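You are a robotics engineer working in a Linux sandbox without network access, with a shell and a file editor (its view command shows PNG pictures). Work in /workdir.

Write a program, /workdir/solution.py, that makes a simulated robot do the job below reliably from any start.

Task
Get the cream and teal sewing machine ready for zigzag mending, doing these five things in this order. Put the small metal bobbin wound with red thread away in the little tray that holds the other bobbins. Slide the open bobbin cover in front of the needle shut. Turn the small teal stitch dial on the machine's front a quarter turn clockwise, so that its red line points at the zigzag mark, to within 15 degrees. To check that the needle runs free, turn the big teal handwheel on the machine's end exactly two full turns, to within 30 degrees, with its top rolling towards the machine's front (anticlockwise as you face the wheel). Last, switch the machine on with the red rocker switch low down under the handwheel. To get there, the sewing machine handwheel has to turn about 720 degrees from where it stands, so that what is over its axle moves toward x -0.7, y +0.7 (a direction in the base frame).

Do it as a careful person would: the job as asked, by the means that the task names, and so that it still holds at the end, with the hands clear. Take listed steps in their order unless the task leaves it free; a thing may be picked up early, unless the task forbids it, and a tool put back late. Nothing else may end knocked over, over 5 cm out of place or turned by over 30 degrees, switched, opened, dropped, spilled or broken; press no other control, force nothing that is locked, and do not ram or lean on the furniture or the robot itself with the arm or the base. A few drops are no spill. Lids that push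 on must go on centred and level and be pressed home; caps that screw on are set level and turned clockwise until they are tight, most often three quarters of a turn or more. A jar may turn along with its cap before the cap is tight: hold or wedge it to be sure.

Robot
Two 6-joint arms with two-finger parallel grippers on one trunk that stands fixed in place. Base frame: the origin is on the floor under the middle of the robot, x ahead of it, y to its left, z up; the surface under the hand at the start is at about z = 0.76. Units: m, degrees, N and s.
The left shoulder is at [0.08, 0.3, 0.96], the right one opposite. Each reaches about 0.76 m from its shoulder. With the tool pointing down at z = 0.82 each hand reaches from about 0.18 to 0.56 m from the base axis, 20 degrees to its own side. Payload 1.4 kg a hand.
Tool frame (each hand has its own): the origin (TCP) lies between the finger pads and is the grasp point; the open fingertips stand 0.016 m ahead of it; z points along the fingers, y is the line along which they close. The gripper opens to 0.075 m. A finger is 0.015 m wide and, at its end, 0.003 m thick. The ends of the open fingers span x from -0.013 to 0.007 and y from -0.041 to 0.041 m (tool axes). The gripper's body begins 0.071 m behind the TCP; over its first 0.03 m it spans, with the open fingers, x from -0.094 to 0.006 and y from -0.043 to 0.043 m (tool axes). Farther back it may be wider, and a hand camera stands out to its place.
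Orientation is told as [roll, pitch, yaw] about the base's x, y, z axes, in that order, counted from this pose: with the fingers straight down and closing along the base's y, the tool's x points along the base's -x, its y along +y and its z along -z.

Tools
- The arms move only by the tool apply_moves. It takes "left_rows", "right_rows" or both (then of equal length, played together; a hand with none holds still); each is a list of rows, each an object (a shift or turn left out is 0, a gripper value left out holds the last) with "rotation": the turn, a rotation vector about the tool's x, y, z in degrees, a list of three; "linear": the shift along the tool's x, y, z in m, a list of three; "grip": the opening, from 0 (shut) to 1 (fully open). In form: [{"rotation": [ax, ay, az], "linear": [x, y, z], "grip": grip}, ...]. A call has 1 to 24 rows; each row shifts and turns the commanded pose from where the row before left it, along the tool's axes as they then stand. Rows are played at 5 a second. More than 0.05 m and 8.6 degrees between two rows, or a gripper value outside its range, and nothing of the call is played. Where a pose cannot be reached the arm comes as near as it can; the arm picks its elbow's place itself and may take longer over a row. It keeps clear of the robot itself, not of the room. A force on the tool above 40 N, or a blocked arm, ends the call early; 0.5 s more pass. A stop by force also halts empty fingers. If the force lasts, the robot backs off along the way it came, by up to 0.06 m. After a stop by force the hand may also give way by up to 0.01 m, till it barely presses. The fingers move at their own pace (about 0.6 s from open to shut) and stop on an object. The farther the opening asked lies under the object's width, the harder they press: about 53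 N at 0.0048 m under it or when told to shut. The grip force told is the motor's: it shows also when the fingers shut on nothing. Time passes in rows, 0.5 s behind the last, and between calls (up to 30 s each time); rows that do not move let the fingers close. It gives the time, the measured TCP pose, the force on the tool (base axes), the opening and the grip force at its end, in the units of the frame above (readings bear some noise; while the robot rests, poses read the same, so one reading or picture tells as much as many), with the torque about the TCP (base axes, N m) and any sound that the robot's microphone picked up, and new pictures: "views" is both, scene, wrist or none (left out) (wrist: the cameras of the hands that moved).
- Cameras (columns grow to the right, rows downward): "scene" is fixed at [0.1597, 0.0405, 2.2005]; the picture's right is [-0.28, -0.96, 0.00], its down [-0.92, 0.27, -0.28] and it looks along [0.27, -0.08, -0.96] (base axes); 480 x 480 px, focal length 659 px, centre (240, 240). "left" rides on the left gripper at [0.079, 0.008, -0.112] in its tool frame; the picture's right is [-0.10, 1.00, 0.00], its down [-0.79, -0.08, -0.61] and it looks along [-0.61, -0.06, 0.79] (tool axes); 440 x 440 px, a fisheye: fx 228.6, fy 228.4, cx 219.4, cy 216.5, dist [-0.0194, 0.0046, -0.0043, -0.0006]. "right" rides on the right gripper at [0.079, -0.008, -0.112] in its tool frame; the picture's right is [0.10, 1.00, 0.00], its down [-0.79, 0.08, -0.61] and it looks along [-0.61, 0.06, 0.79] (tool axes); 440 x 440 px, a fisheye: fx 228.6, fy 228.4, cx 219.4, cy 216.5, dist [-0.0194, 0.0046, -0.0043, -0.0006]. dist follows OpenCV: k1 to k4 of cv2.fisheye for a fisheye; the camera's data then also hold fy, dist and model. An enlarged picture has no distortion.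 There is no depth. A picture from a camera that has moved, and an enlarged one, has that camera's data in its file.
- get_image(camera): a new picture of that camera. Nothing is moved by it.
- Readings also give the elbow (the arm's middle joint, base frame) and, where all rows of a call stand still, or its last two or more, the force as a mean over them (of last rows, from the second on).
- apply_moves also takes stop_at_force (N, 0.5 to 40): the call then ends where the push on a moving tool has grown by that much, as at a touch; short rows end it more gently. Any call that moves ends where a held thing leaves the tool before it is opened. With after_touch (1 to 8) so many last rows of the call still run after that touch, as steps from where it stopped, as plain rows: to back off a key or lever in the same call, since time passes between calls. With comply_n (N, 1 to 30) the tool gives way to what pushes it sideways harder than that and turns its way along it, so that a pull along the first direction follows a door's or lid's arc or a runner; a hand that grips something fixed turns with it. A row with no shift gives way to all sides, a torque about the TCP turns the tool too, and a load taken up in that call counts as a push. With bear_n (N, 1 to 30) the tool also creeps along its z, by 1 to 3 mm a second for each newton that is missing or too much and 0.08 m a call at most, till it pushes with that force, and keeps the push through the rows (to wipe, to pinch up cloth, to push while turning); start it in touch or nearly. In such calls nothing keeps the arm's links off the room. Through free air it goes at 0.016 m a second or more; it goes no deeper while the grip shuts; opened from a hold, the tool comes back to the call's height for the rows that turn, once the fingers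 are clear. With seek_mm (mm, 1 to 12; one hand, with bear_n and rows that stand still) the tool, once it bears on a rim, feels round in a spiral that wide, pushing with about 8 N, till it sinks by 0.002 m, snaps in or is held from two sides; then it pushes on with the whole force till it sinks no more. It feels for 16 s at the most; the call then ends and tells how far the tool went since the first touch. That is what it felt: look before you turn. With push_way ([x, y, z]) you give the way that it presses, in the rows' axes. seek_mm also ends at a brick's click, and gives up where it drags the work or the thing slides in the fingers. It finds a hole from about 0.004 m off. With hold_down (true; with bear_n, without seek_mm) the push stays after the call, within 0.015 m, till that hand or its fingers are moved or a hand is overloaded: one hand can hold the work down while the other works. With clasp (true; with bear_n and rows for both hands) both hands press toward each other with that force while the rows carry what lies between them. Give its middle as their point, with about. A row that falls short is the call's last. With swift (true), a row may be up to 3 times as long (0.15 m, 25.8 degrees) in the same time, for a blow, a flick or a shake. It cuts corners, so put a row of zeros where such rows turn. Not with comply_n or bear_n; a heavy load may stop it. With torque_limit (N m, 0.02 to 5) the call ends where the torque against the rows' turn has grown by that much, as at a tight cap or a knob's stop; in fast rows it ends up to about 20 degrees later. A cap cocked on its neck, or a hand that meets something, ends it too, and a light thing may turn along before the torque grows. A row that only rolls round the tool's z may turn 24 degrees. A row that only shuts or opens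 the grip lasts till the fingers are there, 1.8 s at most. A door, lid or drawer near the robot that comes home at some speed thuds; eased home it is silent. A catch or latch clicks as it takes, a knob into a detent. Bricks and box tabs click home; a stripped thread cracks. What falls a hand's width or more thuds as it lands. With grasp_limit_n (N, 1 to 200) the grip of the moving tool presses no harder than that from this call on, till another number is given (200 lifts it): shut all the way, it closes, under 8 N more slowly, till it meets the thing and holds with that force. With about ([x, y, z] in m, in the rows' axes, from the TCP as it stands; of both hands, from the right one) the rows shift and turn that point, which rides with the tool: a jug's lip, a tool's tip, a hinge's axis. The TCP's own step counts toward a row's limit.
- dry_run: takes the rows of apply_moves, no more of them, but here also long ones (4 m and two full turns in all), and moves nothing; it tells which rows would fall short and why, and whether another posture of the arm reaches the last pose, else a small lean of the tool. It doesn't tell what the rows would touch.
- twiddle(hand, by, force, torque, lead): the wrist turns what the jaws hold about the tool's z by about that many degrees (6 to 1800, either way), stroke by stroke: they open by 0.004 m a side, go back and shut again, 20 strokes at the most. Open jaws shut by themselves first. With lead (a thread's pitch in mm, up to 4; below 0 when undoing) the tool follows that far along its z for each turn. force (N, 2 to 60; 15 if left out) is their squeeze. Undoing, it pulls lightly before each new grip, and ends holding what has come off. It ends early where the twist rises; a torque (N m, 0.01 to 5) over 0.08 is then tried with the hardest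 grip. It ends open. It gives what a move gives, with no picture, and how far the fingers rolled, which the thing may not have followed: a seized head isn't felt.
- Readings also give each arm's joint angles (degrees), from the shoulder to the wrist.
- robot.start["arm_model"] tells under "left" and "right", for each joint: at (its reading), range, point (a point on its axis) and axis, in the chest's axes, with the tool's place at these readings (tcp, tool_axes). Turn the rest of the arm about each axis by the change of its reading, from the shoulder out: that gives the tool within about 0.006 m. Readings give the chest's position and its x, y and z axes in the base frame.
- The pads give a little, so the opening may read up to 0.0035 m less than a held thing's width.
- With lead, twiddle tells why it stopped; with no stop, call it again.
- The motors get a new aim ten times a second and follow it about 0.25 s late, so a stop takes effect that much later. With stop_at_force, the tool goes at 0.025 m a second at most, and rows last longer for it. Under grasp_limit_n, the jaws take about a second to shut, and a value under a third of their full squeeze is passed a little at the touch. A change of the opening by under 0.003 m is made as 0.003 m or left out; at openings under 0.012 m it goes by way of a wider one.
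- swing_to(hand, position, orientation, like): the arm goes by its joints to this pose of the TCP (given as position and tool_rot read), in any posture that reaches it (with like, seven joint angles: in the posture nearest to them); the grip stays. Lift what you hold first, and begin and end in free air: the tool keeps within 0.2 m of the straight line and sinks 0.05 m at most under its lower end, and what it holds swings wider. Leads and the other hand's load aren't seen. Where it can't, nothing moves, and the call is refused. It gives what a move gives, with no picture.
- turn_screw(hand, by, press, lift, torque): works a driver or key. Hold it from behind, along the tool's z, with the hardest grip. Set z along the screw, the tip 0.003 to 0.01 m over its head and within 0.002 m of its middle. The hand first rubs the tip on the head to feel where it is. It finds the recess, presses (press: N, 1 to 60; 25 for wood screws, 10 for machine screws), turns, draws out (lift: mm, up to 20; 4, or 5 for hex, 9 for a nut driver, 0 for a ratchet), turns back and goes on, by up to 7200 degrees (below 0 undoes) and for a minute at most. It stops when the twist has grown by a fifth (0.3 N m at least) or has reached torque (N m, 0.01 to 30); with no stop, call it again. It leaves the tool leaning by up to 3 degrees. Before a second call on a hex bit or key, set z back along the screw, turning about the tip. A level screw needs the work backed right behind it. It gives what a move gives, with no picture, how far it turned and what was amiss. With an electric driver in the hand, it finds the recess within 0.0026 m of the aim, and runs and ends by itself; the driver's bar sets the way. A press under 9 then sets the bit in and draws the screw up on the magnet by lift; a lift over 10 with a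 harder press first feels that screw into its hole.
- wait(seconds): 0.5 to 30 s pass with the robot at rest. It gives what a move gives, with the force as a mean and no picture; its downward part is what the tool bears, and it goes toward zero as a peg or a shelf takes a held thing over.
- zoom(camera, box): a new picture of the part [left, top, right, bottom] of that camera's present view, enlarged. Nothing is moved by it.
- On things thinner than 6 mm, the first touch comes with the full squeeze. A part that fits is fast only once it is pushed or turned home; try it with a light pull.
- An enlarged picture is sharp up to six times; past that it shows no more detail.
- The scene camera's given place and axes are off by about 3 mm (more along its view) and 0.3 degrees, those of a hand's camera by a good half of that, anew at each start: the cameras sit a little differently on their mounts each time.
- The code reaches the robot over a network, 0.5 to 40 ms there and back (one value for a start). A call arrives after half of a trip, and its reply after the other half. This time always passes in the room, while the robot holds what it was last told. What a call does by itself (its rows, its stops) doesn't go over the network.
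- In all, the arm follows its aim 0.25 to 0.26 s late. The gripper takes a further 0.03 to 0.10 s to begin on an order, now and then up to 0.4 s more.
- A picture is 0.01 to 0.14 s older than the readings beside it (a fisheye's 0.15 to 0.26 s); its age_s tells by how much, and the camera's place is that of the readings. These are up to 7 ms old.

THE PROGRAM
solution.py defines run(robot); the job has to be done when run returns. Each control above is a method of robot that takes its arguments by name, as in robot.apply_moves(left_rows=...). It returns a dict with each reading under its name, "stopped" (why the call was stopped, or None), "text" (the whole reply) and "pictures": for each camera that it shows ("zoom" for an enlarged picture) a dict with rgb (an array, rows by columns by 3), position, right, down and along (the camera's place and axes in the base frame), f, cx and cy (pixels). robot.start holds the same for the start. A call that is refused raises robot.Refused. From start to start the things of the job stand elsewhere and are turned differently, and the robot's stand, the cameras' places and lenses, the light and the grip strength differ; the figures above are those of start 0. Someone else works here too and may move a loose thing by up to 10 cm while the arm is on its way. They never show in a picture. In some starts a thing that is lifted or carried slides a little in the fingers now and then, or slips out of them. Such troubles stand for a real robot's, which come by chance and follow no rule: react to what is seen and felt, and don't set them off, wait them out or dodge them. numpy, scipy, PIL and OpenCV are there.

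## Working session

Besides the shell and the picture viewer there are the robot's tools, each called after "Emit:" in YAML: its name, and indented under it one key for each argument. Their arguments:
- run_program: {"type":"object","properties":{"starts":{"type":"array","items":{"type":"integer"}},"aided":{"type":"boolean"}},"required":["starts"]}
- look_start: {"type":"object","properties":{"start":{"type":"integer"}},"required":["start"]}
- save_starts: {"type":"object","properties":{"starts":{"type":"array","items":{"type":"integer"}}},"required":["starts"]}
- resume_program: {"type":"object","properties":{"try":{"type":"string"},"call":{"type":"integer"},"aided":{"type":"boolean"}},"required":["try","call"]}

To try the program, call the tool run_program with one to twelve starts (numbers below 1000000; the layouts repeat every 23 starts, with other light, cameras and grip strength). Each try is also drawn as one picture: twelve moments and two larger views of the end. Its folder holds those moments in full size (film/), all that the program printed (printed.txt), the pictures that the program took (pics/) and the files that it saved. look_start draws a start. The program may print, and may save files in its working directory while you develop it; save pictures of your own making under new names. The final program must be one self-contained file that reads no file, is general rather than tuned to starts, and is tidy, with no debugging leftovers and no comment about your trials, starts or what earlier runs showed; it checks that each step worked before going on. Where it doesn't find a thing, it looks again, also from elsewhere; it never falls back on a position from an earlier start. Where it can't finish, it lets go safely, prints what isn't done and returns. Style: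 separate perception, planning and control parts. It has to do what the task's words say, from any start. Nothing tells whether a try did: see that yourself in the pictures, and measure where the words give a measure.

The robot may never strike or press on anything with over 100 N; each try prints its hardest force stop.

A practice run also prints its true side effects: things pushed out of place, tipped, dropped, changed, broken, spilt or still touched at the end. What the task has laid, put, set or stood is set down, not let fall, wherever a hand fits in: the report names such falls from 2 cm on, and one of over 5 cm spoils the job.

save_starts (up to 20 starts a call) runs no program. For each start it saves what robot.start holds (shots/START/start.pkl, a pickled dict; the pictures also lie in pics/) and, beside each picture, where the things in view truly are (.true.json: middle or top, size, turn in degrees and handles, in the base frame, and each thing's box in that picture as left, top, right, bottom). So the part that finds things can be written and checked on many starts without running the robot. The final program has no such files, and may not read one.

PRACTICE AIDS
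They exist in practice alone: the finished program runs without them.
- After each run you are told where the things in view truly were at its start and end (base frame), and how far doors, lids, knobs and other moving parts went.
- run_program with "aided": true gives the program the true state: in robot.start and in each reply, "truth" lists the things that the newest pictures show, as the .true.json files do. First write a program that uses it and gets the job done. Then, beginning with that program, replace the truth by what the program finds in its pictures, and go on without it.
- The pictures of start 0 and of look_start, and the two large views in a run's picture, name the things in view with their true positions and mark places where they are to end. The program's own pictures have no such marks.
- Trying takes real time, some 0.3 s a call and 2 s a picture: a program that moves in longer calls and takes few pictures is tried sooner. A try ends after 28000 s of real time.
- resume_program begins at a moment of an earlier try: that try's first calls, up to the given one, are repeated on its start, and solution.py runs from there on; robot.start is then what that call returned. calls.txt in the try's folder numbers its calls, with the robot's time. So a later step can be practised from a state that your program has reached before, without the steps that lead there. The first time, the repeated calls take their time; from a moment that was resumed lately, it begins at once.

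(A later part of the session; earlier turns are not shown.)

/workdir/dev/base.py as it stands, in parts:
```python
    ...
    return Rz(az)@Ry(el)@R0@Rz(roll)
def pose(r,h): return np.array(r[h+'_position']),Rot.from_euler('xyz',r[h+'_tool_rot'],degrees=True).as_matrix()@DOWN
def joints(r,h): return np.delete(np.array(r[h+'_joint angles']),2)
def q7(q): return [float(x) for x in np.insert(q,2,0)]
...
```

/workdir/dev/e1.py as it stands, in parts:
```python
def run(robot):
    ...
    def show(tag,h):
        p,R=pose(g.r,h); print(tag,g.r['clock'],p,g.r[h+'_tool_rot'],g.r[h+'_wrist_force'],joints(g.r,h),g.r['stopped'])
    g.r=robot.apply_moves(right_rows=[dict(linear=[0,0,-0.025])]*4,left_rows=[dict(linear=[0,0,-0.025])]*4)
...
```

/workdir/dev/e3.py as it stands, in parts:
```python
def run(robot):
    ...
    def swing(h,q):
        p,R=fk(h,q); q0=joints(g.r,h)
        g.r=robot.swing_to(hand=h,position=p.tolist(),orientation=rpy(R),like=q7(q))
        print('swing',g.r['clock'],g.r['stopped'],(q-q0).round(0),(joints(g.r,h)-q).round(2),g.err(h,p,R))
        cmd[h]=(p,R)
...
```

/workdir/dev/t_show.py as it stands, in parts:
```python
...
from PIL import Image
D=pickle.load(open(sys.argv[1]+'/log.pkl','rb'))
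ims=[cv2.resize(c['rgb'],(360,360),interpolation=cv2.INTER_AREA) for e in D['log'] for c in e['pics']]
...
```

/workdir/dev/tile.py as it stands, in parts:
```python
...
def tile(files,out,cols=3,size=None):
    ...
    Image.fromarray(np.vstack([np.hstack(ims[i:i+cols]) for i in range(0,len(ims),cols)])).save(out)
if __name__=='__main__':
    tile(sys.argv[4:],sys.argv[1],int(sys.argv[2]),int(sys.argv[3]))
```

View /workdir/view/a.png

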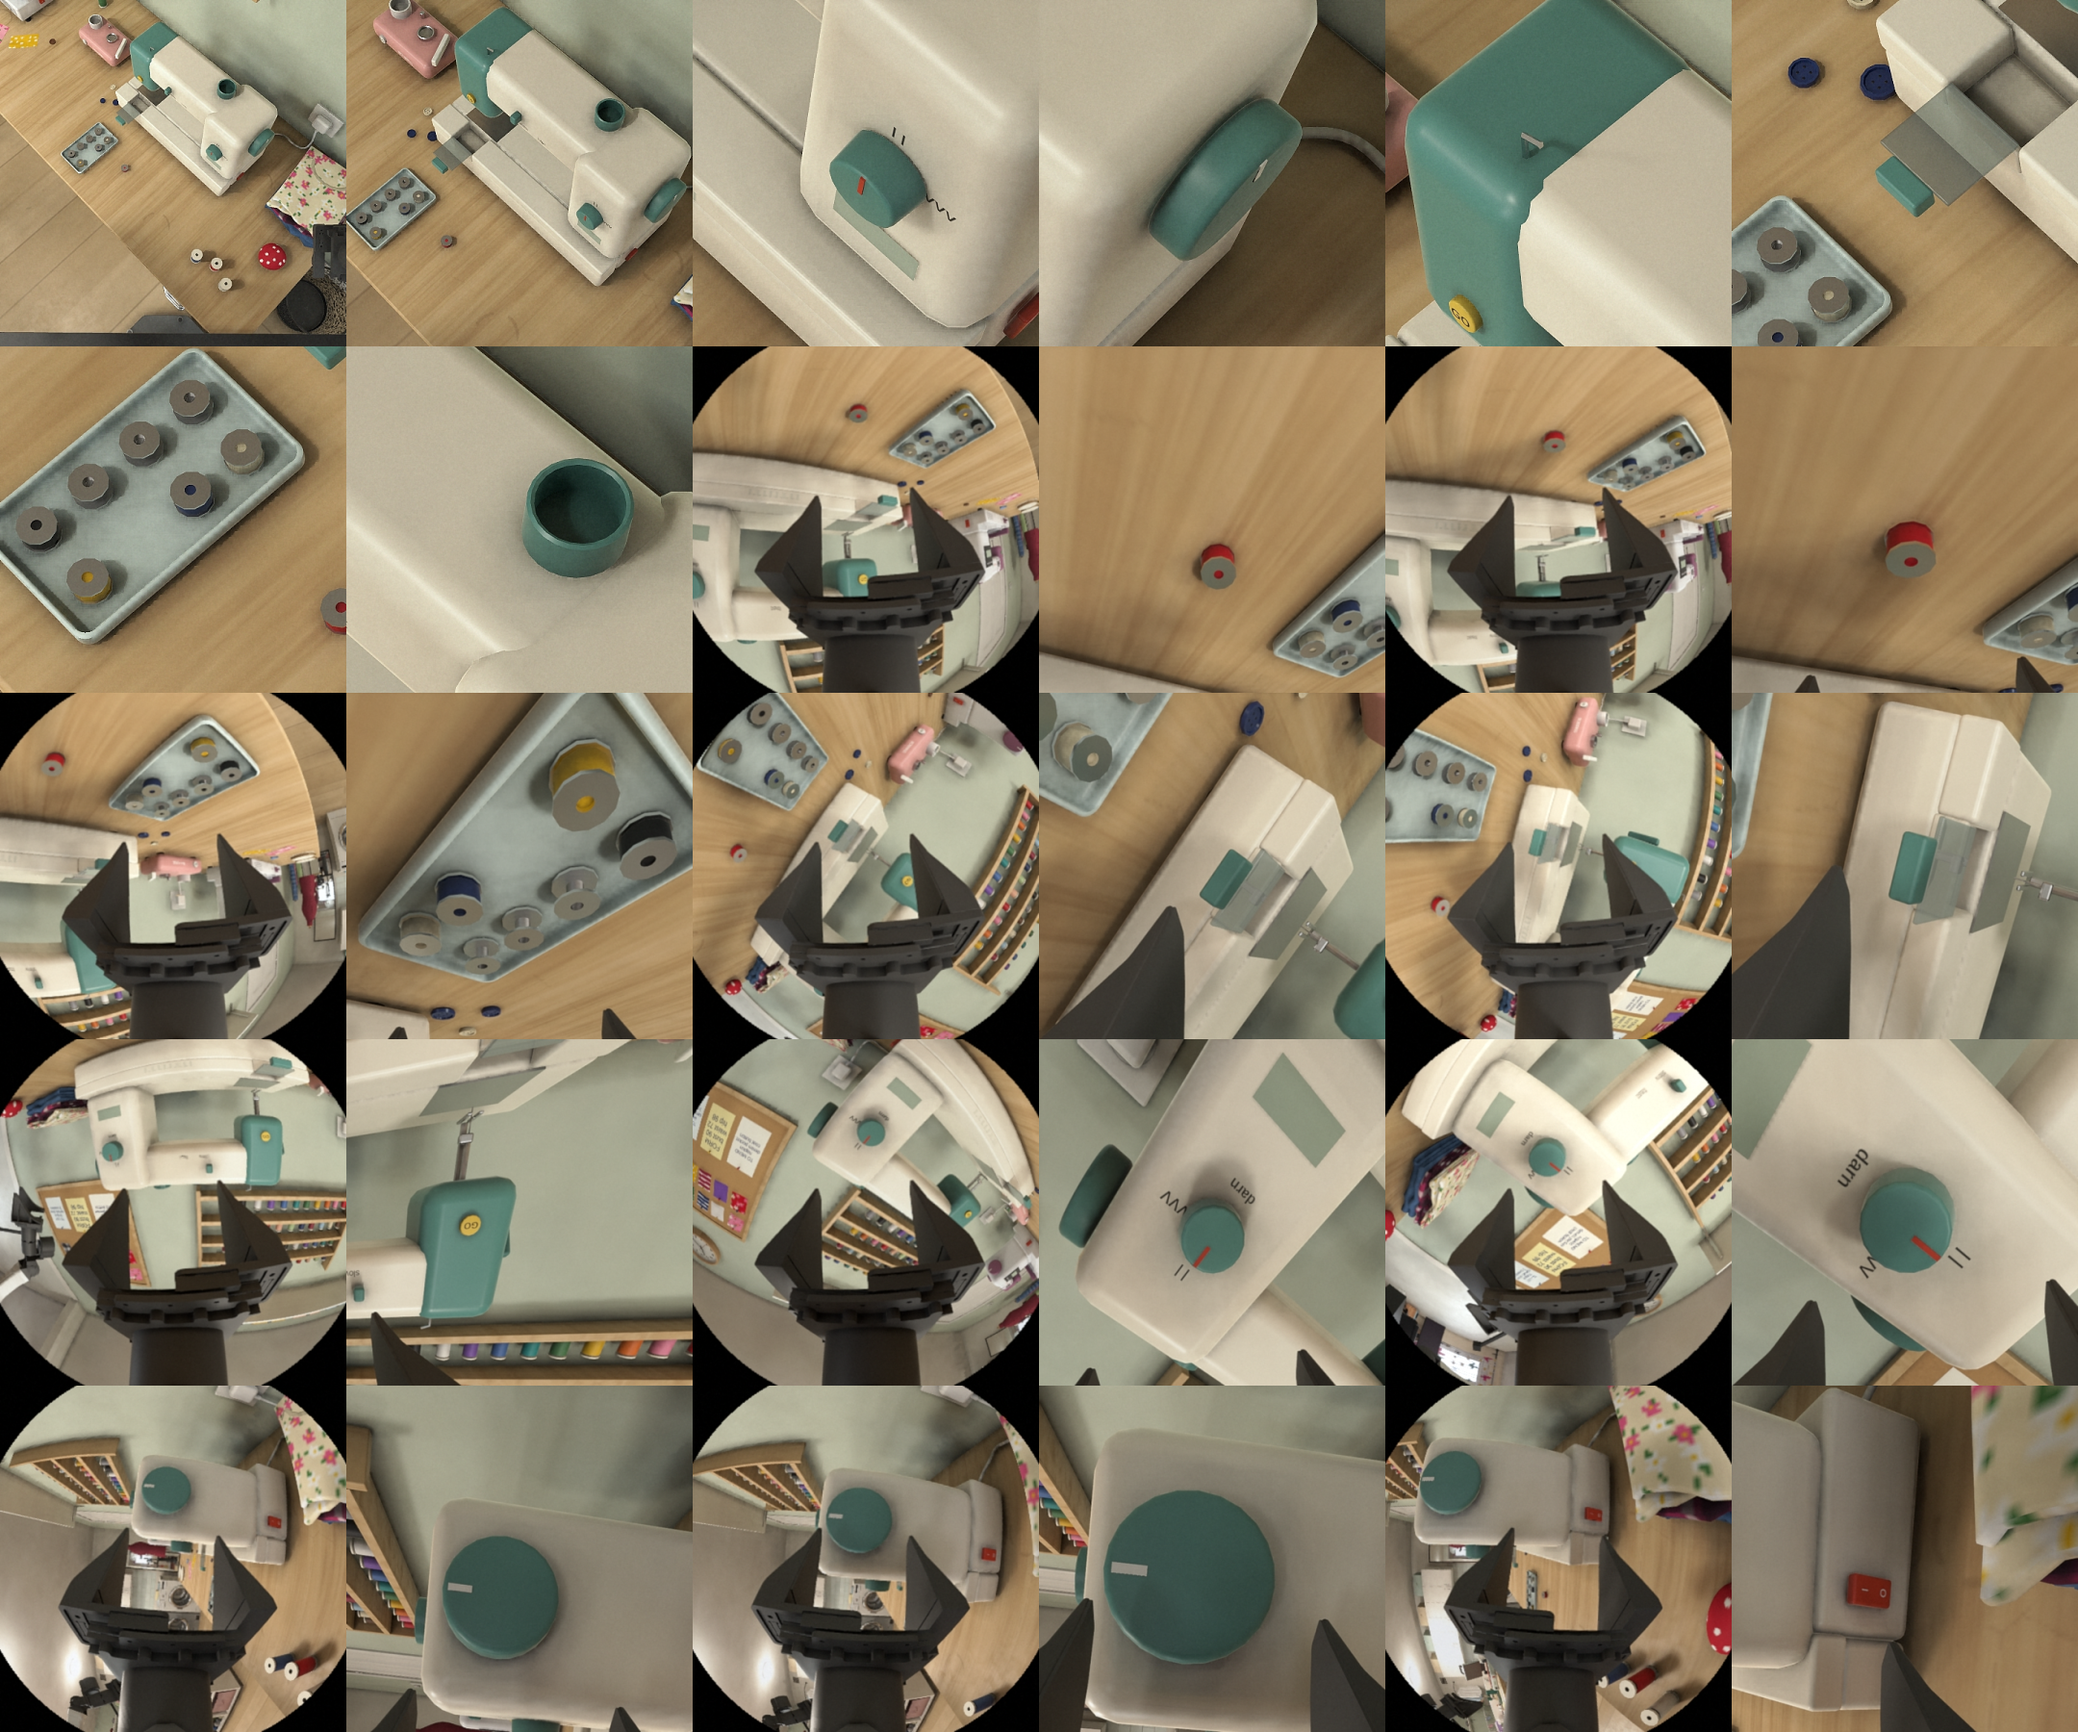

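```bash
mkdir -p /workdir/src; cd /workdir; cat > src/a_geometry.py <<'E'
"""Gets the sewing machine ready for zigzag mending.

Parts: geometry and models, perception, planning, control, and the job itself.
Units are metres and degrees. The machine frame lies on the floor under the root of
the handwheel: x points from the machine's front to its back, y to the needle end.
"""
import itertools
import math
from dataclasses import dataclass, field, replace

import cv2
import numpy as np
from scipy.spatial.transform import Rotation

# --------------------------------------------------------------------------------------
# Geometry
# --------------------------------------------------------------------------------------

X, Y, Z = np.eye(3)


def vec(*values):
    return np.array(values, float)


def norm(v):
    return float(np.linalg.norm(v))


def unit(v):
    return np.asarray(v, float) / norm(v)


def rot(rotvec):
    """The matrix of a rotation vector."""
    return cv2.Rodrigues(np.radians(np.asarray(rotvec, float)))[0]


def rotvec(matrix):
    return Rotation.from_matrix(matrix).as_rotvec(degrees=True)


def wrap(angle, period=360.0):
    return (angle + period / 2) % period - period / 2


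class Pose:
    """A place and an orientation; `a @ b` chains two, `a(points)` maps points."""

    def __init__(self, p=(0, 0, 0), R=None):
        self.p = np.asarray(p, float)
        self.R = np.eye(3) if R is None else R

    def __matmul__(self, other):
        return Pose(self.R @ other.p + self.p, self.R @ other.R)

    def __call__(self, points):
        return np.asarray(points, float) @ self.R.T + self.p

    @property
    def inverse(self):
        return Pose(-self.R.T @ self.p, self.R.T)

    @property
    def yaw(self):
        return math.degrees(math.atan2(self.R[1, 0], self.R[0, 0]))

    def shifted(self, shift):
        return Pose(self.p + shift, self.R)

    def nudged(self, twist):
        """Shifted by twist[:3] and turned about its own origin by twist[3:], in outer axes."""
        return Pose(self.p + twist[:3], rot(twist[3:]) @ self.R)

    def twist_to(self, other):
        return np.r_[other.p - self.p, rotvec(other.R @ self.R.T)]

    def turned_about(self, point, turn):
        R = rot(turn)
        return Pose(point + R @ (self.p - point), R @ self.R)


def flat_pose(x, y, yaw):
    return Pose((x, y, 0), rot(Z * yaw))


def rounded_box(low, high, radius=0.0):
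    """Points whose convex hull is a box with rounded edges."""
    low, high = np.asarray(low, float) + radius, np.asarray(high, float) - radius
    octant = [unit(d) for d in itertools.product(range(3), repeat=3) if max(d) == 2]
    points = []
    for upper in itertools.product((False, True), repeat=3):
        corner, signs = np.where(upper, high, low), np.where(upper, 1, -1)
        points += [corner + radius * signs * d for d in octant] if radius else [corner]
    return np.array(points)


def turned_shape(centre, axis, profile, sides=32):
    """Points on a body of revolution; the profile lists (distance along the axis, radius)."""
    u = X if abs(axis[0]) < 0.5 else Y
    angles = np.arange(sides)[:, None] * 2 * np.pi / sides
    ring = np.cos(angles) * u + np.sin(angles) * np.cross(axis, u)
    return np.vstack([np.asarray(centre) + along * axis + r * ring for along, r in profile])


def box_distance(points, low, high):
    """Signed distance of points from a box, negative inside."""
    out = np.maximum(np.asarray(low) - points, points - np.asarray(high))
    return np.linalg.norm(np.maximum(out, 0), axis=-1) + np.minimum(out.max(axis=-1), 0)

E
cat > dev/track0.py <<'E'
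exec(open('/workdir/src/a_geometry.py').read())
import pickle
np.set_printoptions(precision=4,suppress=True,linewidth=160)
DOWN=np.diag([-1.,1,-1])
def read_pose(r,h): return Pose(r[h+'_position'],Rotation.from_euler('xyz',r[h+'_tool_rot'],degrees=True).as_matrix()@DOWN)
class Picture:
    def __init__(s,d):
        s.rgb=d['rgb'].astype(np.float32); s.size=s.rgb.shape[0]
        s.pose=Pose(d['position'],Rotation.from_matrix(np.array([d['right'],d['down'],d['along']]).T).as_matrix())
        s.f=np.array([d['f'],d.get('fy',d['f'])]); s.c=np.array([d['cx'],d['cy']]); s.dist=d.get('dist') if d.get('model')=='fisheye' else None
    def project(s,P):
        if s.dist is None: return s.c+s.f*P[...,:2]/np.maximum(P[...,2:],1e-3)
        r=np.linalg.norm(P[...,:2],axis=-1,keepdims=True)+1e-12; t=np.minimum(np.arctan2(r,P[...,2:]),1.5); k=s.dist
        return s.c+s.f*P[...,:2]/r*t*(1+k[0]*t**2+k[1]*t**4+k[2]*t**6+k[3]*t**8)
    def sample(s,u,im=None):
        u=(u-OFF[s.dist is None]).astype(np.float32)
        return cv2.remap(s.rgb if im is None else im,u[...,0],u[...,1],cv2.INTER_LINEAR,borderMode=cv2.BORDER_REPLICATE)
OFF={True:0.5,False:0.5}
def tint(c): return (c[...,1]-c[...,0])/(c[...,1]+c[...,0]+10)
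def outline(P,pic,spacing,nmax=48):
    "P camera frame -> (i,j,frac), pixel, normal"
    w=unit(P.mean(0)); a=unit(np.cross(w,Y if abs(w[1])<.9 else X)); b=np.cross(w,a)
    d=P@w
    if d.min()<0.01 or w[2]<0.1: return None
    idx=cv2.convexHull((np.c_[P@a,P@b]/d[:,None]*1000).astype(np.float32),returnPoints=False)[:,0]
    j=np.roll(idx,-1); U=pic.project(P); L=np.linalg.norm(U[j]-U[idx],axis=1); cum=np.r_[0,np.cumsum(L)]
    n=int(min(nmax,cum[-1]/spacing))
    if n<6: return None
    s=(np.arange(n)+.5)*cum[-1]/n; k=np.searchsorted(cum,s)-1; f=((s-cum[k])/L[k])[:,None]
    Q=P[idx[k]]*(1-f)+P[j[k]]*f; u=pic.project(Q); t=pic.project(Q+(P[j[k]]-P[idx[k]])*.01)-u
    nn=np.c_[t[:,1],-t[:,0]]; nn/=np.linalg.norm(nn,axis=1,keepdims=True)
    nn*=np.sign(((u-U.mean(0))*nn).sum(1).mean())
    return (idx[k],j[k],f),Q,u,nn
def hidden(Q,eye,boxes):
    h=np.zeros(len(Q),bool); D=eye-Q; D=np.where(np.abs(D)<1e-9,1e-9,D)
    for lo,hi in boxes:
        a=(np.array(lo)-Q)/D;b=(np.array(hi)-Q)/D
        h|=np.maximum(np.minimum(a,b).max(1),0)<np.minimum(np.maximum(a,b).min(1),1)
    return h
def edges(pic,u,n,reach,contrast,meas=tint,w=2.0):
    step=.5; m=int(round(w/step)); K=int(reach/step)+m+2; s=np.arange(-K,K+1)*step
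    t=np.c_[-n[:,1],n[:,0]]
    C=sum(pic.sample(u[:,None]+n[:,None]*s[:,None]+t[:,None]*k) for k in(-1,0,1))/3
    T=meas(C); cs=np.c_[np.zeros(len(u)),np.cumsum(T,1)]
    k=np.arange(m+1,2*K-m)
    S=((cs[:,k]-cs[:,k-m-1])-(cs[:,k+m+2]-cs[:,k+1]))/(m+1)/contrast
    Sw=np.minimum(S,1.0)+.15*np.clip(S,0,3)-.3*(s[k]/reach)**2
    b=Sw.argmax(1); r=np.arange(len(u)); kb=k[b]; sc=S[r,b]
    win=C[r[:,None],kb[:,None]+np.arange(-m-1,m+2)]
    ci=win[:,:2].mean(1);co=win[:,-2:].mean(1);d=ci-co
    al=np.clip(((win-co[:,None])*d[:,None]).sum(-1)/((d*d).sum(-1)[:,None]+1e-6),0,1)
    off=s[kb]+(al.sum(1)-(2*m+3)/2)*step
    return off,sc
E
cat > dev/ba.py <<'E'
exec(open('/workdir/dev/track0.py').read())
from PIL import Image
import sys,glob,os,json
P0=dict(wr=.036,wy=-.024,wb=.003,dr=.019,dx=-.09,db=.0015,sw=.010,sh=.014,sy=-.008,sy2=-.006,tx0=-.150,tx1=-.138,tw=.014,tz0=.827,tz1=.838,
 hx=.056,hy0=.30,hy1=.378,hz0=.918,hz1=1.055,hr=.014,gr=.008,gx=-.06,rx=.02,ry=.135,rz=1.07,rr=.022,lx=-.07,ly=.057,lw=.025,lz0=.872,lz1=.897,kx=-.066,kw=.004,kh=.006,
 trw=.045,trl=.075,trz=.772,trr=.008,trb=.002,br=.0102)
P=dict(P0)
if os.path.exists('dev/params.json') and 'fresh' not in sys.argv: P.update(json.load(open('dev/params.json')))
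def tray_shape(l,w,r,z,b):
    pts=[]
    for zz,ins in((z-.0015,0),(z,.0015),(.7605,b)):
        for sx in(-1,1):
            for sy in(-1,1):
                for a in np.linspace(0,np.pi/2,5): pts.append([sx*(l-r+(r-ins)*np.cos(a)),sy*(w-r+(r-ins)*np.sin(a)),zz])
    return np.array(pts)
def parts(P,B):
    g=P
    sw=rounded_box((-.02-g['sw'],-.008,.805-g['sh']),(-.02+g['sw'],.002,.805+g['sh']),.0015)
    sw[:,1]=np.where(sw[:,1]<-.004,sw[:,1]+.008+(g['sy']+g['sy2'])/2+(g['sy']-g['sy2'])/2*np.sign(sw[:,2]-.805),0)
    return dict(
    wheel=(turned_shape((0,0,1),Y,[(0,g['wr']),(g['wy']+g['wb'],g['wr']),(g['wy'],g['wr']-g['wb'])]),.25),
    dial=(turned_shape((0,.057,.96),X,[(-.07,g['dr']),(g['dx']+g['db'],g['dr']),(g['dx'],g['dr']-g['db'])]),.25),
    switch=(sw,-.4),
    tab=(rounded_box((g['tx0'],.34-g['tw'],g['tz0']),(g['tx1'],.34+g['tw'],g['tz1']),.002),.2),
    head=(rounded_box((-g['hx'],g['hy0'],g['hz0']),(g['hx'],g['hy1'],g['hz1']),g['hr']),.2),
    go=(turned_shape((0,.338,.95),X,[(-.056,g['gr']),(g['gx'],g['gr'])]),-.25),
    ring=(turned_shape((g['rx'],g['ry'],0),Z,[(1.05,g['rr']),(g['rz'],g['rr'])]),.25),
    lcd=(np.array([[g['lx'],g['ly']+a*g['lw'],z] for a in(-1,1) for z in(g['lz0'],g['lz1'])]),.06),
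    slider=(rounded_box((g['kx'],.232-g['kw'],1.011-g['kh']),(-.055,.232+g['kw'],1.011+g['kh']),.0015),.2),
    tray=(tray_shape(g['trl'],g['trw'],g['trr'],g['trz'],g['trb'])+[-.25,.37,0],.14),
    bob=(turned_shape(B*[1,1,0],Z,[(.772,g['br'])],16),.08),
    **{f'tb{i}':(turned_shape((-.25+a,.37+b,0),Z,[(.776,g['br'])],16),-.06) for i,(a,b) in enumerate([(-.051,-.02),(-.051,.02),(.051,-.02),(.051,.02)])})
BOXES=[((-.066,.004,.84),(.066,.112,1.045)),((-.052,.1,.975),(.052,.302,1.048)),((-.092,.004,.765),(.092,.416,.832))]
def hand_mask(pic,mount,gap):
    m=np.zeros((pic.size,pic.size),np.uint8); g=gap/2
    hulls=[np.array([(x,s*(g+y),z) for x,y,z in [(-.009,-.001,.018),(.007,-.001,.018),(.007,.004,.018),(-.009,.004,.018),(.007,-.001,-.06),(.007,.025,-.06),(-.085,-.001,-.06),(-.085,.025,-.06)]]) for s in(-1,1)]
    hulls+=[rounded_box((-.094,-.062,-.095),(.008,.062,-.06)),rounded_box((-.075,-.032,-.2),(-.012,.032,-.09))]
    for H in hulls:
        t=np.linspace(0,1,6)[:,None,None,None]; Q=(H[None,:,None]*t+H[None,None]*(1-t)).reshape(-1,3)
        Q=mount.inverse(Q); Q=Q[Q[:,2]>0.005]
        cv2.fillConvexPoly(m,cv2.convexHull(np.clip(pic.project(Q),-3000,3000).astype(np.int32)),1)
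    return cv2.dilate(m,np.ones((7,7),np.uint8))
class Obs:
    def __init__(s,D,e):
        s.cam=e['cam']; s.pics=[Picture(c) for c in e['pics']]; s.B=D['B']; s.Mi=Pose(D['o'],D['M']).inverse; s.r=e['r']
        s.base=s.pics[0].pose if s.cam=='scene' else read_pose(e['r'],s.cam)
        s.mount=s.base.inverse@s.pics[0].pose; s.x=np.zeros(6)
        s.sig=np.array([.004]*3+[.4]*3) if s.cam=='scene' else np.array([.012]*3+[4]*3)
        for p in s.pics:
            p.mask=np.zeros((p.size,p.size),np.uint8) if s.cam=='scene' else hand_mask(p,s.mount,e['r'][s.cam+'_finger_gap'])
            if p.dist is not None:
                yy,xx=np.mgrid[:p.size,:p.size]; p.mask[np.hypot(xx-p.c[0],yy-p.c[1])>232]=1
            p.mask[:3]=p.mask[-3:]=1;p.mask[:,:3]=p.mask[:,-3:]=1
    def T(s,x): return s.Mi@s.base.nudged(x)@s.mount
    def samples(s,PT,pic,name):
        T=s.T(s.x); o=outline(T.inverse(PT[name][0]),pic,3)
        if o is None: return None
        (i,j,f),Q,u,n=o; Qm=T(Q); ui=np.clip(u,0,pic.size-1).astype(int)
        v=(pic.mask[ui[:,1],ui[:,0]]==0)&~hidden(Qm,T.p,BOXES if name not in('lcd',) else BOXES)
        if v.sum()<5: return None
        return i[v],j[v],f[v],u[v],n[v],np.linalg.norm(Q[v],axis=1)
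    def coarse(s,PT,R=26):
        pic=s.pics[0]; s.m=[]; tt=cv2.GaussianBlur(tint(pic.rgb),(0,0),.8)
        sh=np.mgrid[-R:R+1,-R:R+1].reshape(2,-1).T.astype(float)
        for name in ('wheel','dial','switch','tab','head','tray','ring'):
            o=s.samples(PT,pic,name)
            if o is None: continue
            i,j,f,u,n,d=o
            U=u[None]+sh[:,None]
            S=np.clip((pic.sample(U-2.5*n,tt)-pic.sample(U+2.5*n,tt))/PT[name][1],-1,1).mean(1)
            b=S.argmax()
            if S[b]>.45:
                for ax in np.eye(2): s.m.append((pic,name,i,j,f,u+sh[b],np.tile(ax,(len(u),1)),np.full(len(u),1/2/np.sqrt(len(u)))))
    def measure(s,PT,reach):
        s.m=[]
        for pic in s.pics:
            k=pic.f[0]/s.pics[0].f[0]
            for name in PT:
                o=s.samples(PT,pic,name)
                if o is None: continue
                i,j,f,u,n,d=o
                off,sc=edges(pic,u,n,reach*k,PT[name][1]); v=sc>.45
                if v.sum()<4: continue
                sg=np.hypot(.3,pic.f[0]*.0003/d[v])*max(1,reach/2)
                s.m.append((pic,name,i[v],j[v],f[v],(u+n*off[:,None])[v],n[v],1/sg))
    def res(s,PT,x):
        Ti=s.T(x).inverse
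        return np.concatenate([((pic.project(Ti(PT[name][0][i]*(1-f)+PT[name][0][j]*f))-u)*n).sum(1)*w for pic,name,i,j,f,u,n,w in s.m]+[np.zeros(0)])
    def jac(s,PT):
        r=s.res(PT,s.x); J=np.array([(s.res(PT,s.x+np.eye(6)[k]*s.sig*1e-3)-r)/1e-3 for k in range(6)]).T; return r,J,1/(1+(r/1.5)**2)
    def solve(s,PT):
        for it in range(4):
            r,J,w=s.jac(PT)
            if it==0: w=w*0+1
            s.x=s.x-np.linalg.solve(J.T@(J*w[:,None])+np.eye(6),J.T@(w*r)+s.x/s.sig)*s.sig
    def draw(s,PT,k,size=500):
        pic=s.pics[k]; z=size/pic.size; im=cv2.resize(pic.rgb,(size,size),interpolation=cv2.INTER_CUBIC).clip(0,255).astype(np.uint8)
        for name in PT:
            o=s.samples(PT,pic,name)
            if o is not None:
                for u in o[3]*z: cv2.circle(im,(int(u[0]*8-4),int(u[1]*8-4)),9,(255,0,255),-1,cv2.LINE_AA,3)
        T=s.T(s.x).inverse
        for lo,hi in BOXES:
            for u in pic.project(T(rounded_box(lo,hi)))*z:
                if np.abs(u).max()<3000: cv2.circle(im,(int(u[0]),int(u[1])),2,(0,0,255),-1)
        return im
if __name__=='__main__':
    obs=[]
    for d in sorted(glob.glob('runs/006_*')):
        D=pickle.load(open(d+'/log.pkl','rb')); obs+=[Obs(D,e) for e in D['log']]
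    for o in obs:
        PT=parts(P,o.B); o.coarse(PT,8 if o.cam=='scene' else 26); o.solve(PT)
        for reach in(6,4): o.measure(PT,reach); o.solve(PT)
    keys=list(P)
    for it in range(int(sys.argv[1])):
        H=np.eye(len(keys))/.005**2; g=np.array([(P[k]-P0[k])/.005**2 for k in keys])
        for o in obs:
            PT=parts(P,o.B); o.measure(PT,3 if it<3 else 2); o.solve(PT); r,J,w=o.jac(PT)
            JP=np.array([(o.res(parts({**P,k:P[k]+1e-5},o.B),o.x)-r)/1e-5 for k in keys]).T
            A=np.linalg.inv(J.T@(J*w[:,None])+np.eye(6)); Bm=JP.T@(J*w[:,None])
            H+=JP.T@(JP*w[:,None])-Bm@A@Bm.T; g+=JP.T@(w*r)-Bm@A@(J.T@(w*r)+o.x/o.sig)
        d=-np.linalg.solve(H,g)
        for k,v in zip(keys,d): P[k]+=v
        print(it,np.abs(d).max())
    print({k:round(float(v),4) for k,v in P.items()}); json.dump(P,open('dev/params.json','w'))
    for o in obs:
        PT=parts(P,o.B); o.measure(PT,2); o.solve(PT); r=o.res(PT,o.x)
        print(o.cam,(o.x[:3]*1000).round(1),o.x[3:].round(2),len(r),np.median(np.abs(r)).round(2),'' if o.cam=='scene' else np.delete(o.r[o.cam+'_joint angles'],2))
    pickle.dump([(o.cam,o.x,o.r) for o in obs],open('dev/errs.pkl','wb'))
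    sel=[(12,1),(12,2),(12,3),(12,4),(12,5),(12,6),(12,7),(0,2),(0,4),(17,1),(18,1),(20,1)]
    sel=eval(sys.argv[2]) if len(sys.argv)>2 and sys.argv[2][0]=='[' else sel
    print([i for i,o in enumerate(obs) if o.cam=='scene'])
    ims=[obs[a].draw(parts(P,obs[a].B),b) for a,b in sel]
    Image.fromarray(np.vstack([np.hstack(ims[i:i+4]) for i in range(0,len(ims),4)])).save('view/a.png')
E
time python3 dev/ba.py 0 "[(11,1),(11,2),(11,3),(11,4),(11,5),(11,6),(11,7),(0,2),(0,4),(17,0),(17,1),(19,1)]" fresh | tail -3
```

```text
right [ 4.2 -3.  -7.7] [-0.32  5.81 -3.19] 128 0.62 [  0.5  44.9  93.6 -48.3  36.1 -89.7]
right [ 10.   -4.8 -16.6] [ 2.66  4.95 -0.92] 91 0.34 [  6.7  58.1  67.8 -36.6  41.7 -89.5]
[0, 11, 23]
real	0m6.745s
user	0m5.950s
sys	0m0.533s
```

View /workdir/view/a.png

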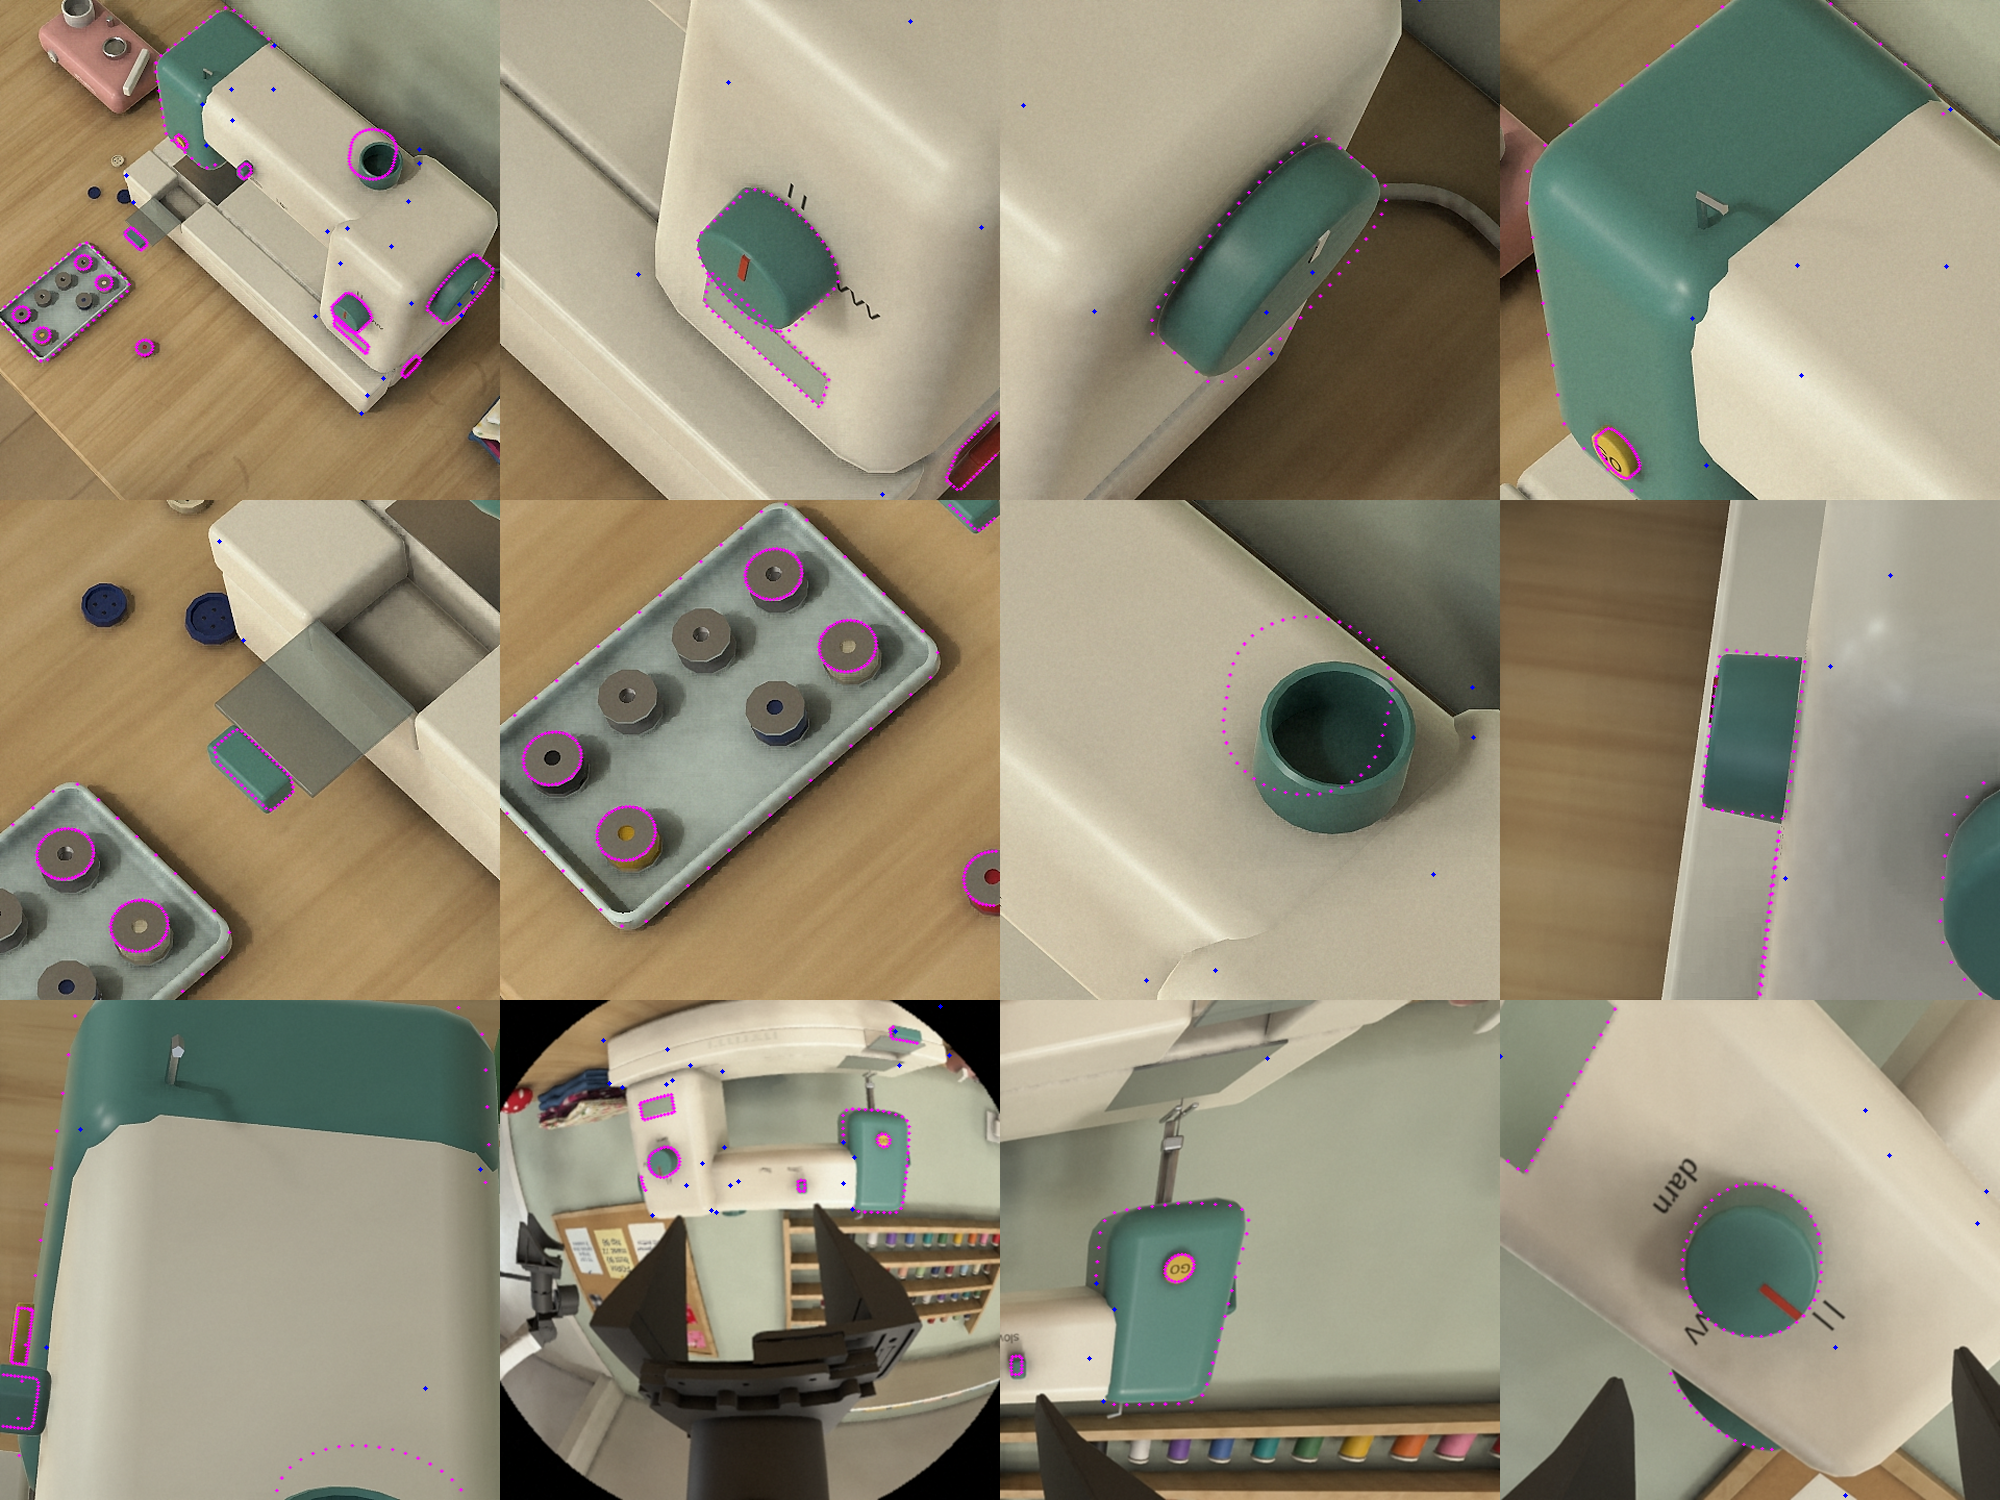

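```bash
cd /workdir; python3 - <<'E'
s=open('dev/ba.py').read()
s=s.replace("rx=.02,ry=.135,rz=1.07,rr=.022","rx=.018,ry=.122,rz=1.07,rr=.020,rz0=1.052,wy0=-.002,hx1=.06,dx0=-.071,rz1=1.0")
s=s.replace("[(0,g['wr'])","[(g['wy0'],g['wr'])").replace("(1.05,g['rr'])","(g['rz0'],g['rr'])").replace("(g['hx'],g['hy1']","(g['hx1'],g['hy1']").replace("[(-.07,g['dr'])","[(g['dx0'],g['dr'])")
s=s.replace("wr=.036,wy=-.024","wr=.035,wy=-.022").replace("tx0=-.150","tx0=-.152").replace("kx=-.066,kw=.004,kh=.006","kx=-.066,kw=.005,kh=.007")
open('dev/ba.py','w').write(s)
E
time python3 dev/ba.py 8 "[(11,1),(11,2),(11,3),(11,4),(11,5),(14,0),(11,7),(0,2),(16,0),(17,0),(22,1),(21,0)]" fresh
```

```text
0 0.006282977116487481
1 0.0010572216397003564
2 0.00046670983073255083
3 0.00016782969340133755
4 8.678137963770332e-05
5 7.072186341012145e-05
6 3.7698490327372784e-05
7 1.9484379595120794e-05
{'wr': 0.0356, 'wy': -0.0221, 'wb': 0.0036, 'dr': 0.0187, 'dx': -0.0897, 'db': 0.0023, 'sw': 0.0086, 'sh': 0.0144, 'sy': -0.0085, 'sy2': -0.0061, 'tx0': -0.1519, 'tx1': -0.1387, 'tw': 0.0149, 'tz0': 0.8282, 'tz1': 0.8401, 'hx': 0.056, 'hy0': 0.2956, 'hy1': 0.3811, 'hz0': 0.9107, 'hz1': 1.0516, 'hr': 0.0198, 'gr': 0.0085, 'gx': -0.0606, 'rx': 0.0147, 'ry': 0.1191, 'rz': 1.071, 'rr': 0.0205, 'rz0': 1.0503, 'wy0': -0.0009, 'hx1': 0.059, 'dx0': -0.0705, 'rz1': 1.0, 'lx': -0.0709, 'ly': 0.0571, 'lw': 0.0249, 'lz0': 0.8742, 'lz1': 0.8962, 'kx': -0.0673, 'kw': 0.006, 'kh': 0.0072, 'trw': 0.0453, 'trl': 0.0751, 'trz': 0.7725, 'trr': 0.0086, 'trb': 0.0021, 'br': 0.0105}
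scene [ 0.9  3.6 -6.3] [-0.16 -0.01  0.03] 1132 0.58 
left [-5.6 -1.8  7.3] [ 1.36 -1.46 -1.36] 151 0.41 [ 16.3   9.1 121.9  13.6  93.4   5.1]
left [-6.8 -1.8  6.6] [ 1.42 -2.03 -1.15] 140 0.5 [ 16.3  16.  128.3   0.3  93.4   5.1]
left [-7.8 -1.9  6.8] [ 1.79 -2.08 -1.36] 291 0.4 [ -2.1   4.9 140.8  -5.3  88.8  -1.3]
left [-9.3  1.3  9.6] [ 1.64 -1.95 -0.64] 203 0.44 [  8.7  -3.6 151.6 -27.4  97.5 -55.2]
left [-10.    1.8  11.4] [ 1.53 -1.91 -0.61] 174 0.37 [  9.4  18.  153.6 -56.1  98.5 -75.5]
left [-11.5  -0.9   6.1] [ 1.31 -2.23  0.03] 166 0.39 [ 31.9 -16.  154.9 -38.4 111.6   3.9]
left [-12.6  -2.8   4.6] [ 1.31 -1.78  0.23] 201 0.3 [ 47.9  15.7 132.3 -50.1 137.6  50.2]
left [-14.6  -2.    5.1] [ 1.23 -1.48  0.49] 137 0.26 [ 46.7  34.2 105.9 -43.1 136.4 -39.4]
right [-7.6  0.6 -1.7] [ 2.42  3.13 -3.56] 135 0.64 [  0.7  29.1 122.9 -62.9  36.3 -89.3]
right [ 0.8 -1.7 -2.9] [ 2.61  3.48 -0.3 ] 105 0.26 [  8.3  38.9 104.9 -54.3  43.3 -89.8]
scene [ 6.5 -1.3 -7. ] [ 0.3   0.02 -0.01] 1150 0.71 
left [ 1.1 -1.7  1.7] [ 0.9  -1.23  1.1 ] 235 0.76 [20.9 46.7 65.2 33.5 96.2  8.9]
left [ 1.1 -1.9  2.7] [ 1.06 -0.86  0.93] 177 0.75 [20.9 50.2 70.7 23.8 96.2  9. ]
left [-0.1 -2.3  2.1] [ 0.87 -1.09  1.19] 261 0.51 [10.6 52.2 66.3 21.8 96.7  8.2]
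left [-2.4 -2.8  2.8] [ 0.12 -0.4   1.4 ] 206 0.34 [ 13.9  40.2  92.  -11.2  86.7 -61.7]
left [-3.3 -3.6  3.2] [ 0.2  -0.32  1.48] 175 0.48 [ 16.1  48.6  92.4 -26.5  88.3 -80.5]
left [-0.  -5.4  3.6] [-0.21 -0.34  1.26] 163 0.41 [ 10.   20.1 116.6 -32.1  45.9 -10.2]
left [ 0.7 -1.3  4.2] [-0.71 -0.52  1.71] 178 0.32 [ 31.4  20.5 125.6 -51.3  76.4  43.3]
left [-4.1 -2.9  4.5] [-0.55 -0.12  1.59] 120 0.23 [ 42.   32.7 109.4 -47.5  87.1 -44.9]
right [-1.5  9.5 -6.6] [-3.07  1.38 -3.91] 149 0.84 [ 16.5  -2.5 168.2 -75.8  96.5 -89.6]
right [ 4.6  2.9 -7.3] [-2.27  1.24  0.08] 107 0.29 [ 12.1  12.6 150.6 -73.8  92.4 -89.7]
right [ 4.4  2.4 -3.6] [-2.76  1.87 -0.27] 114 0.56 [ 16.7  14.8 156.9 -62.5  96.2 -97.2]
scene [ 2.6 -6.9 -6.4] [0.23 0.24 0.31] 1164 0.63 
left [ 2.2  1.  -3.7] [-0.76  2.56 -0.17] 144 0.39 [14.3 29.  95.2 21.2 92.1  3.6]
left [ 2.6  1.3 -4.5] [-0.53  2.01  0.24] 135 0.54 [14.4 34.4 99.2 10.8 92.2  3.6]
left [ 1.  -2.  -4.9] [-1.74  1.36 -0.61] 306 0.43 [ -1.6  24.2 115.7   1.   89.1  -1. ]
left [ 3.1  0.9 -8. ] [-1.07  1.77 -1.06] 217 0.4 [  6.2  16.5 128.8 -24.3  95.4 -56.5]
left [ 5.   0.9 -8.3] [-0.87  1.63 -1.26] 189 0.34 [  6.8  30.2 129.5 -44.9  96.1 -76.9]
left [ 5.5  1.6 -7.4] [ 0.47  1.53 -1.39] 171 0.38 [ 22.2   5.5 136.4 -41.7 102.1   2.1]
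left [ 8.1  2.7 -7.5] [ 1.35  1.08 -1.36] 174 0.29 [ 37.9  28.4 113.4 -45.  127.5  48.6]
left [10.7  2.9 -7.8] [ 1.29  1.19 -1.21] 144 0.28 [ 38.4  47.9  81.3 -33.3 128.3 -40.6]
right [  5.8   0.  -13.2] [ 1.53  4.89 -2.49] 140 0.77 [  0.5  44.9  93.6 -48.3  36.1 -89.7]
right [ 10.7  -0.8 -15.2] [ 1.5   4.99 -0.49] 94 0.36 [  6.7  58.1  67.8 -36.6  41.7 -89.5]
[0, 11, 23]
real	0m44.348s
user	0m48.590s
sys	0m0.336s
```

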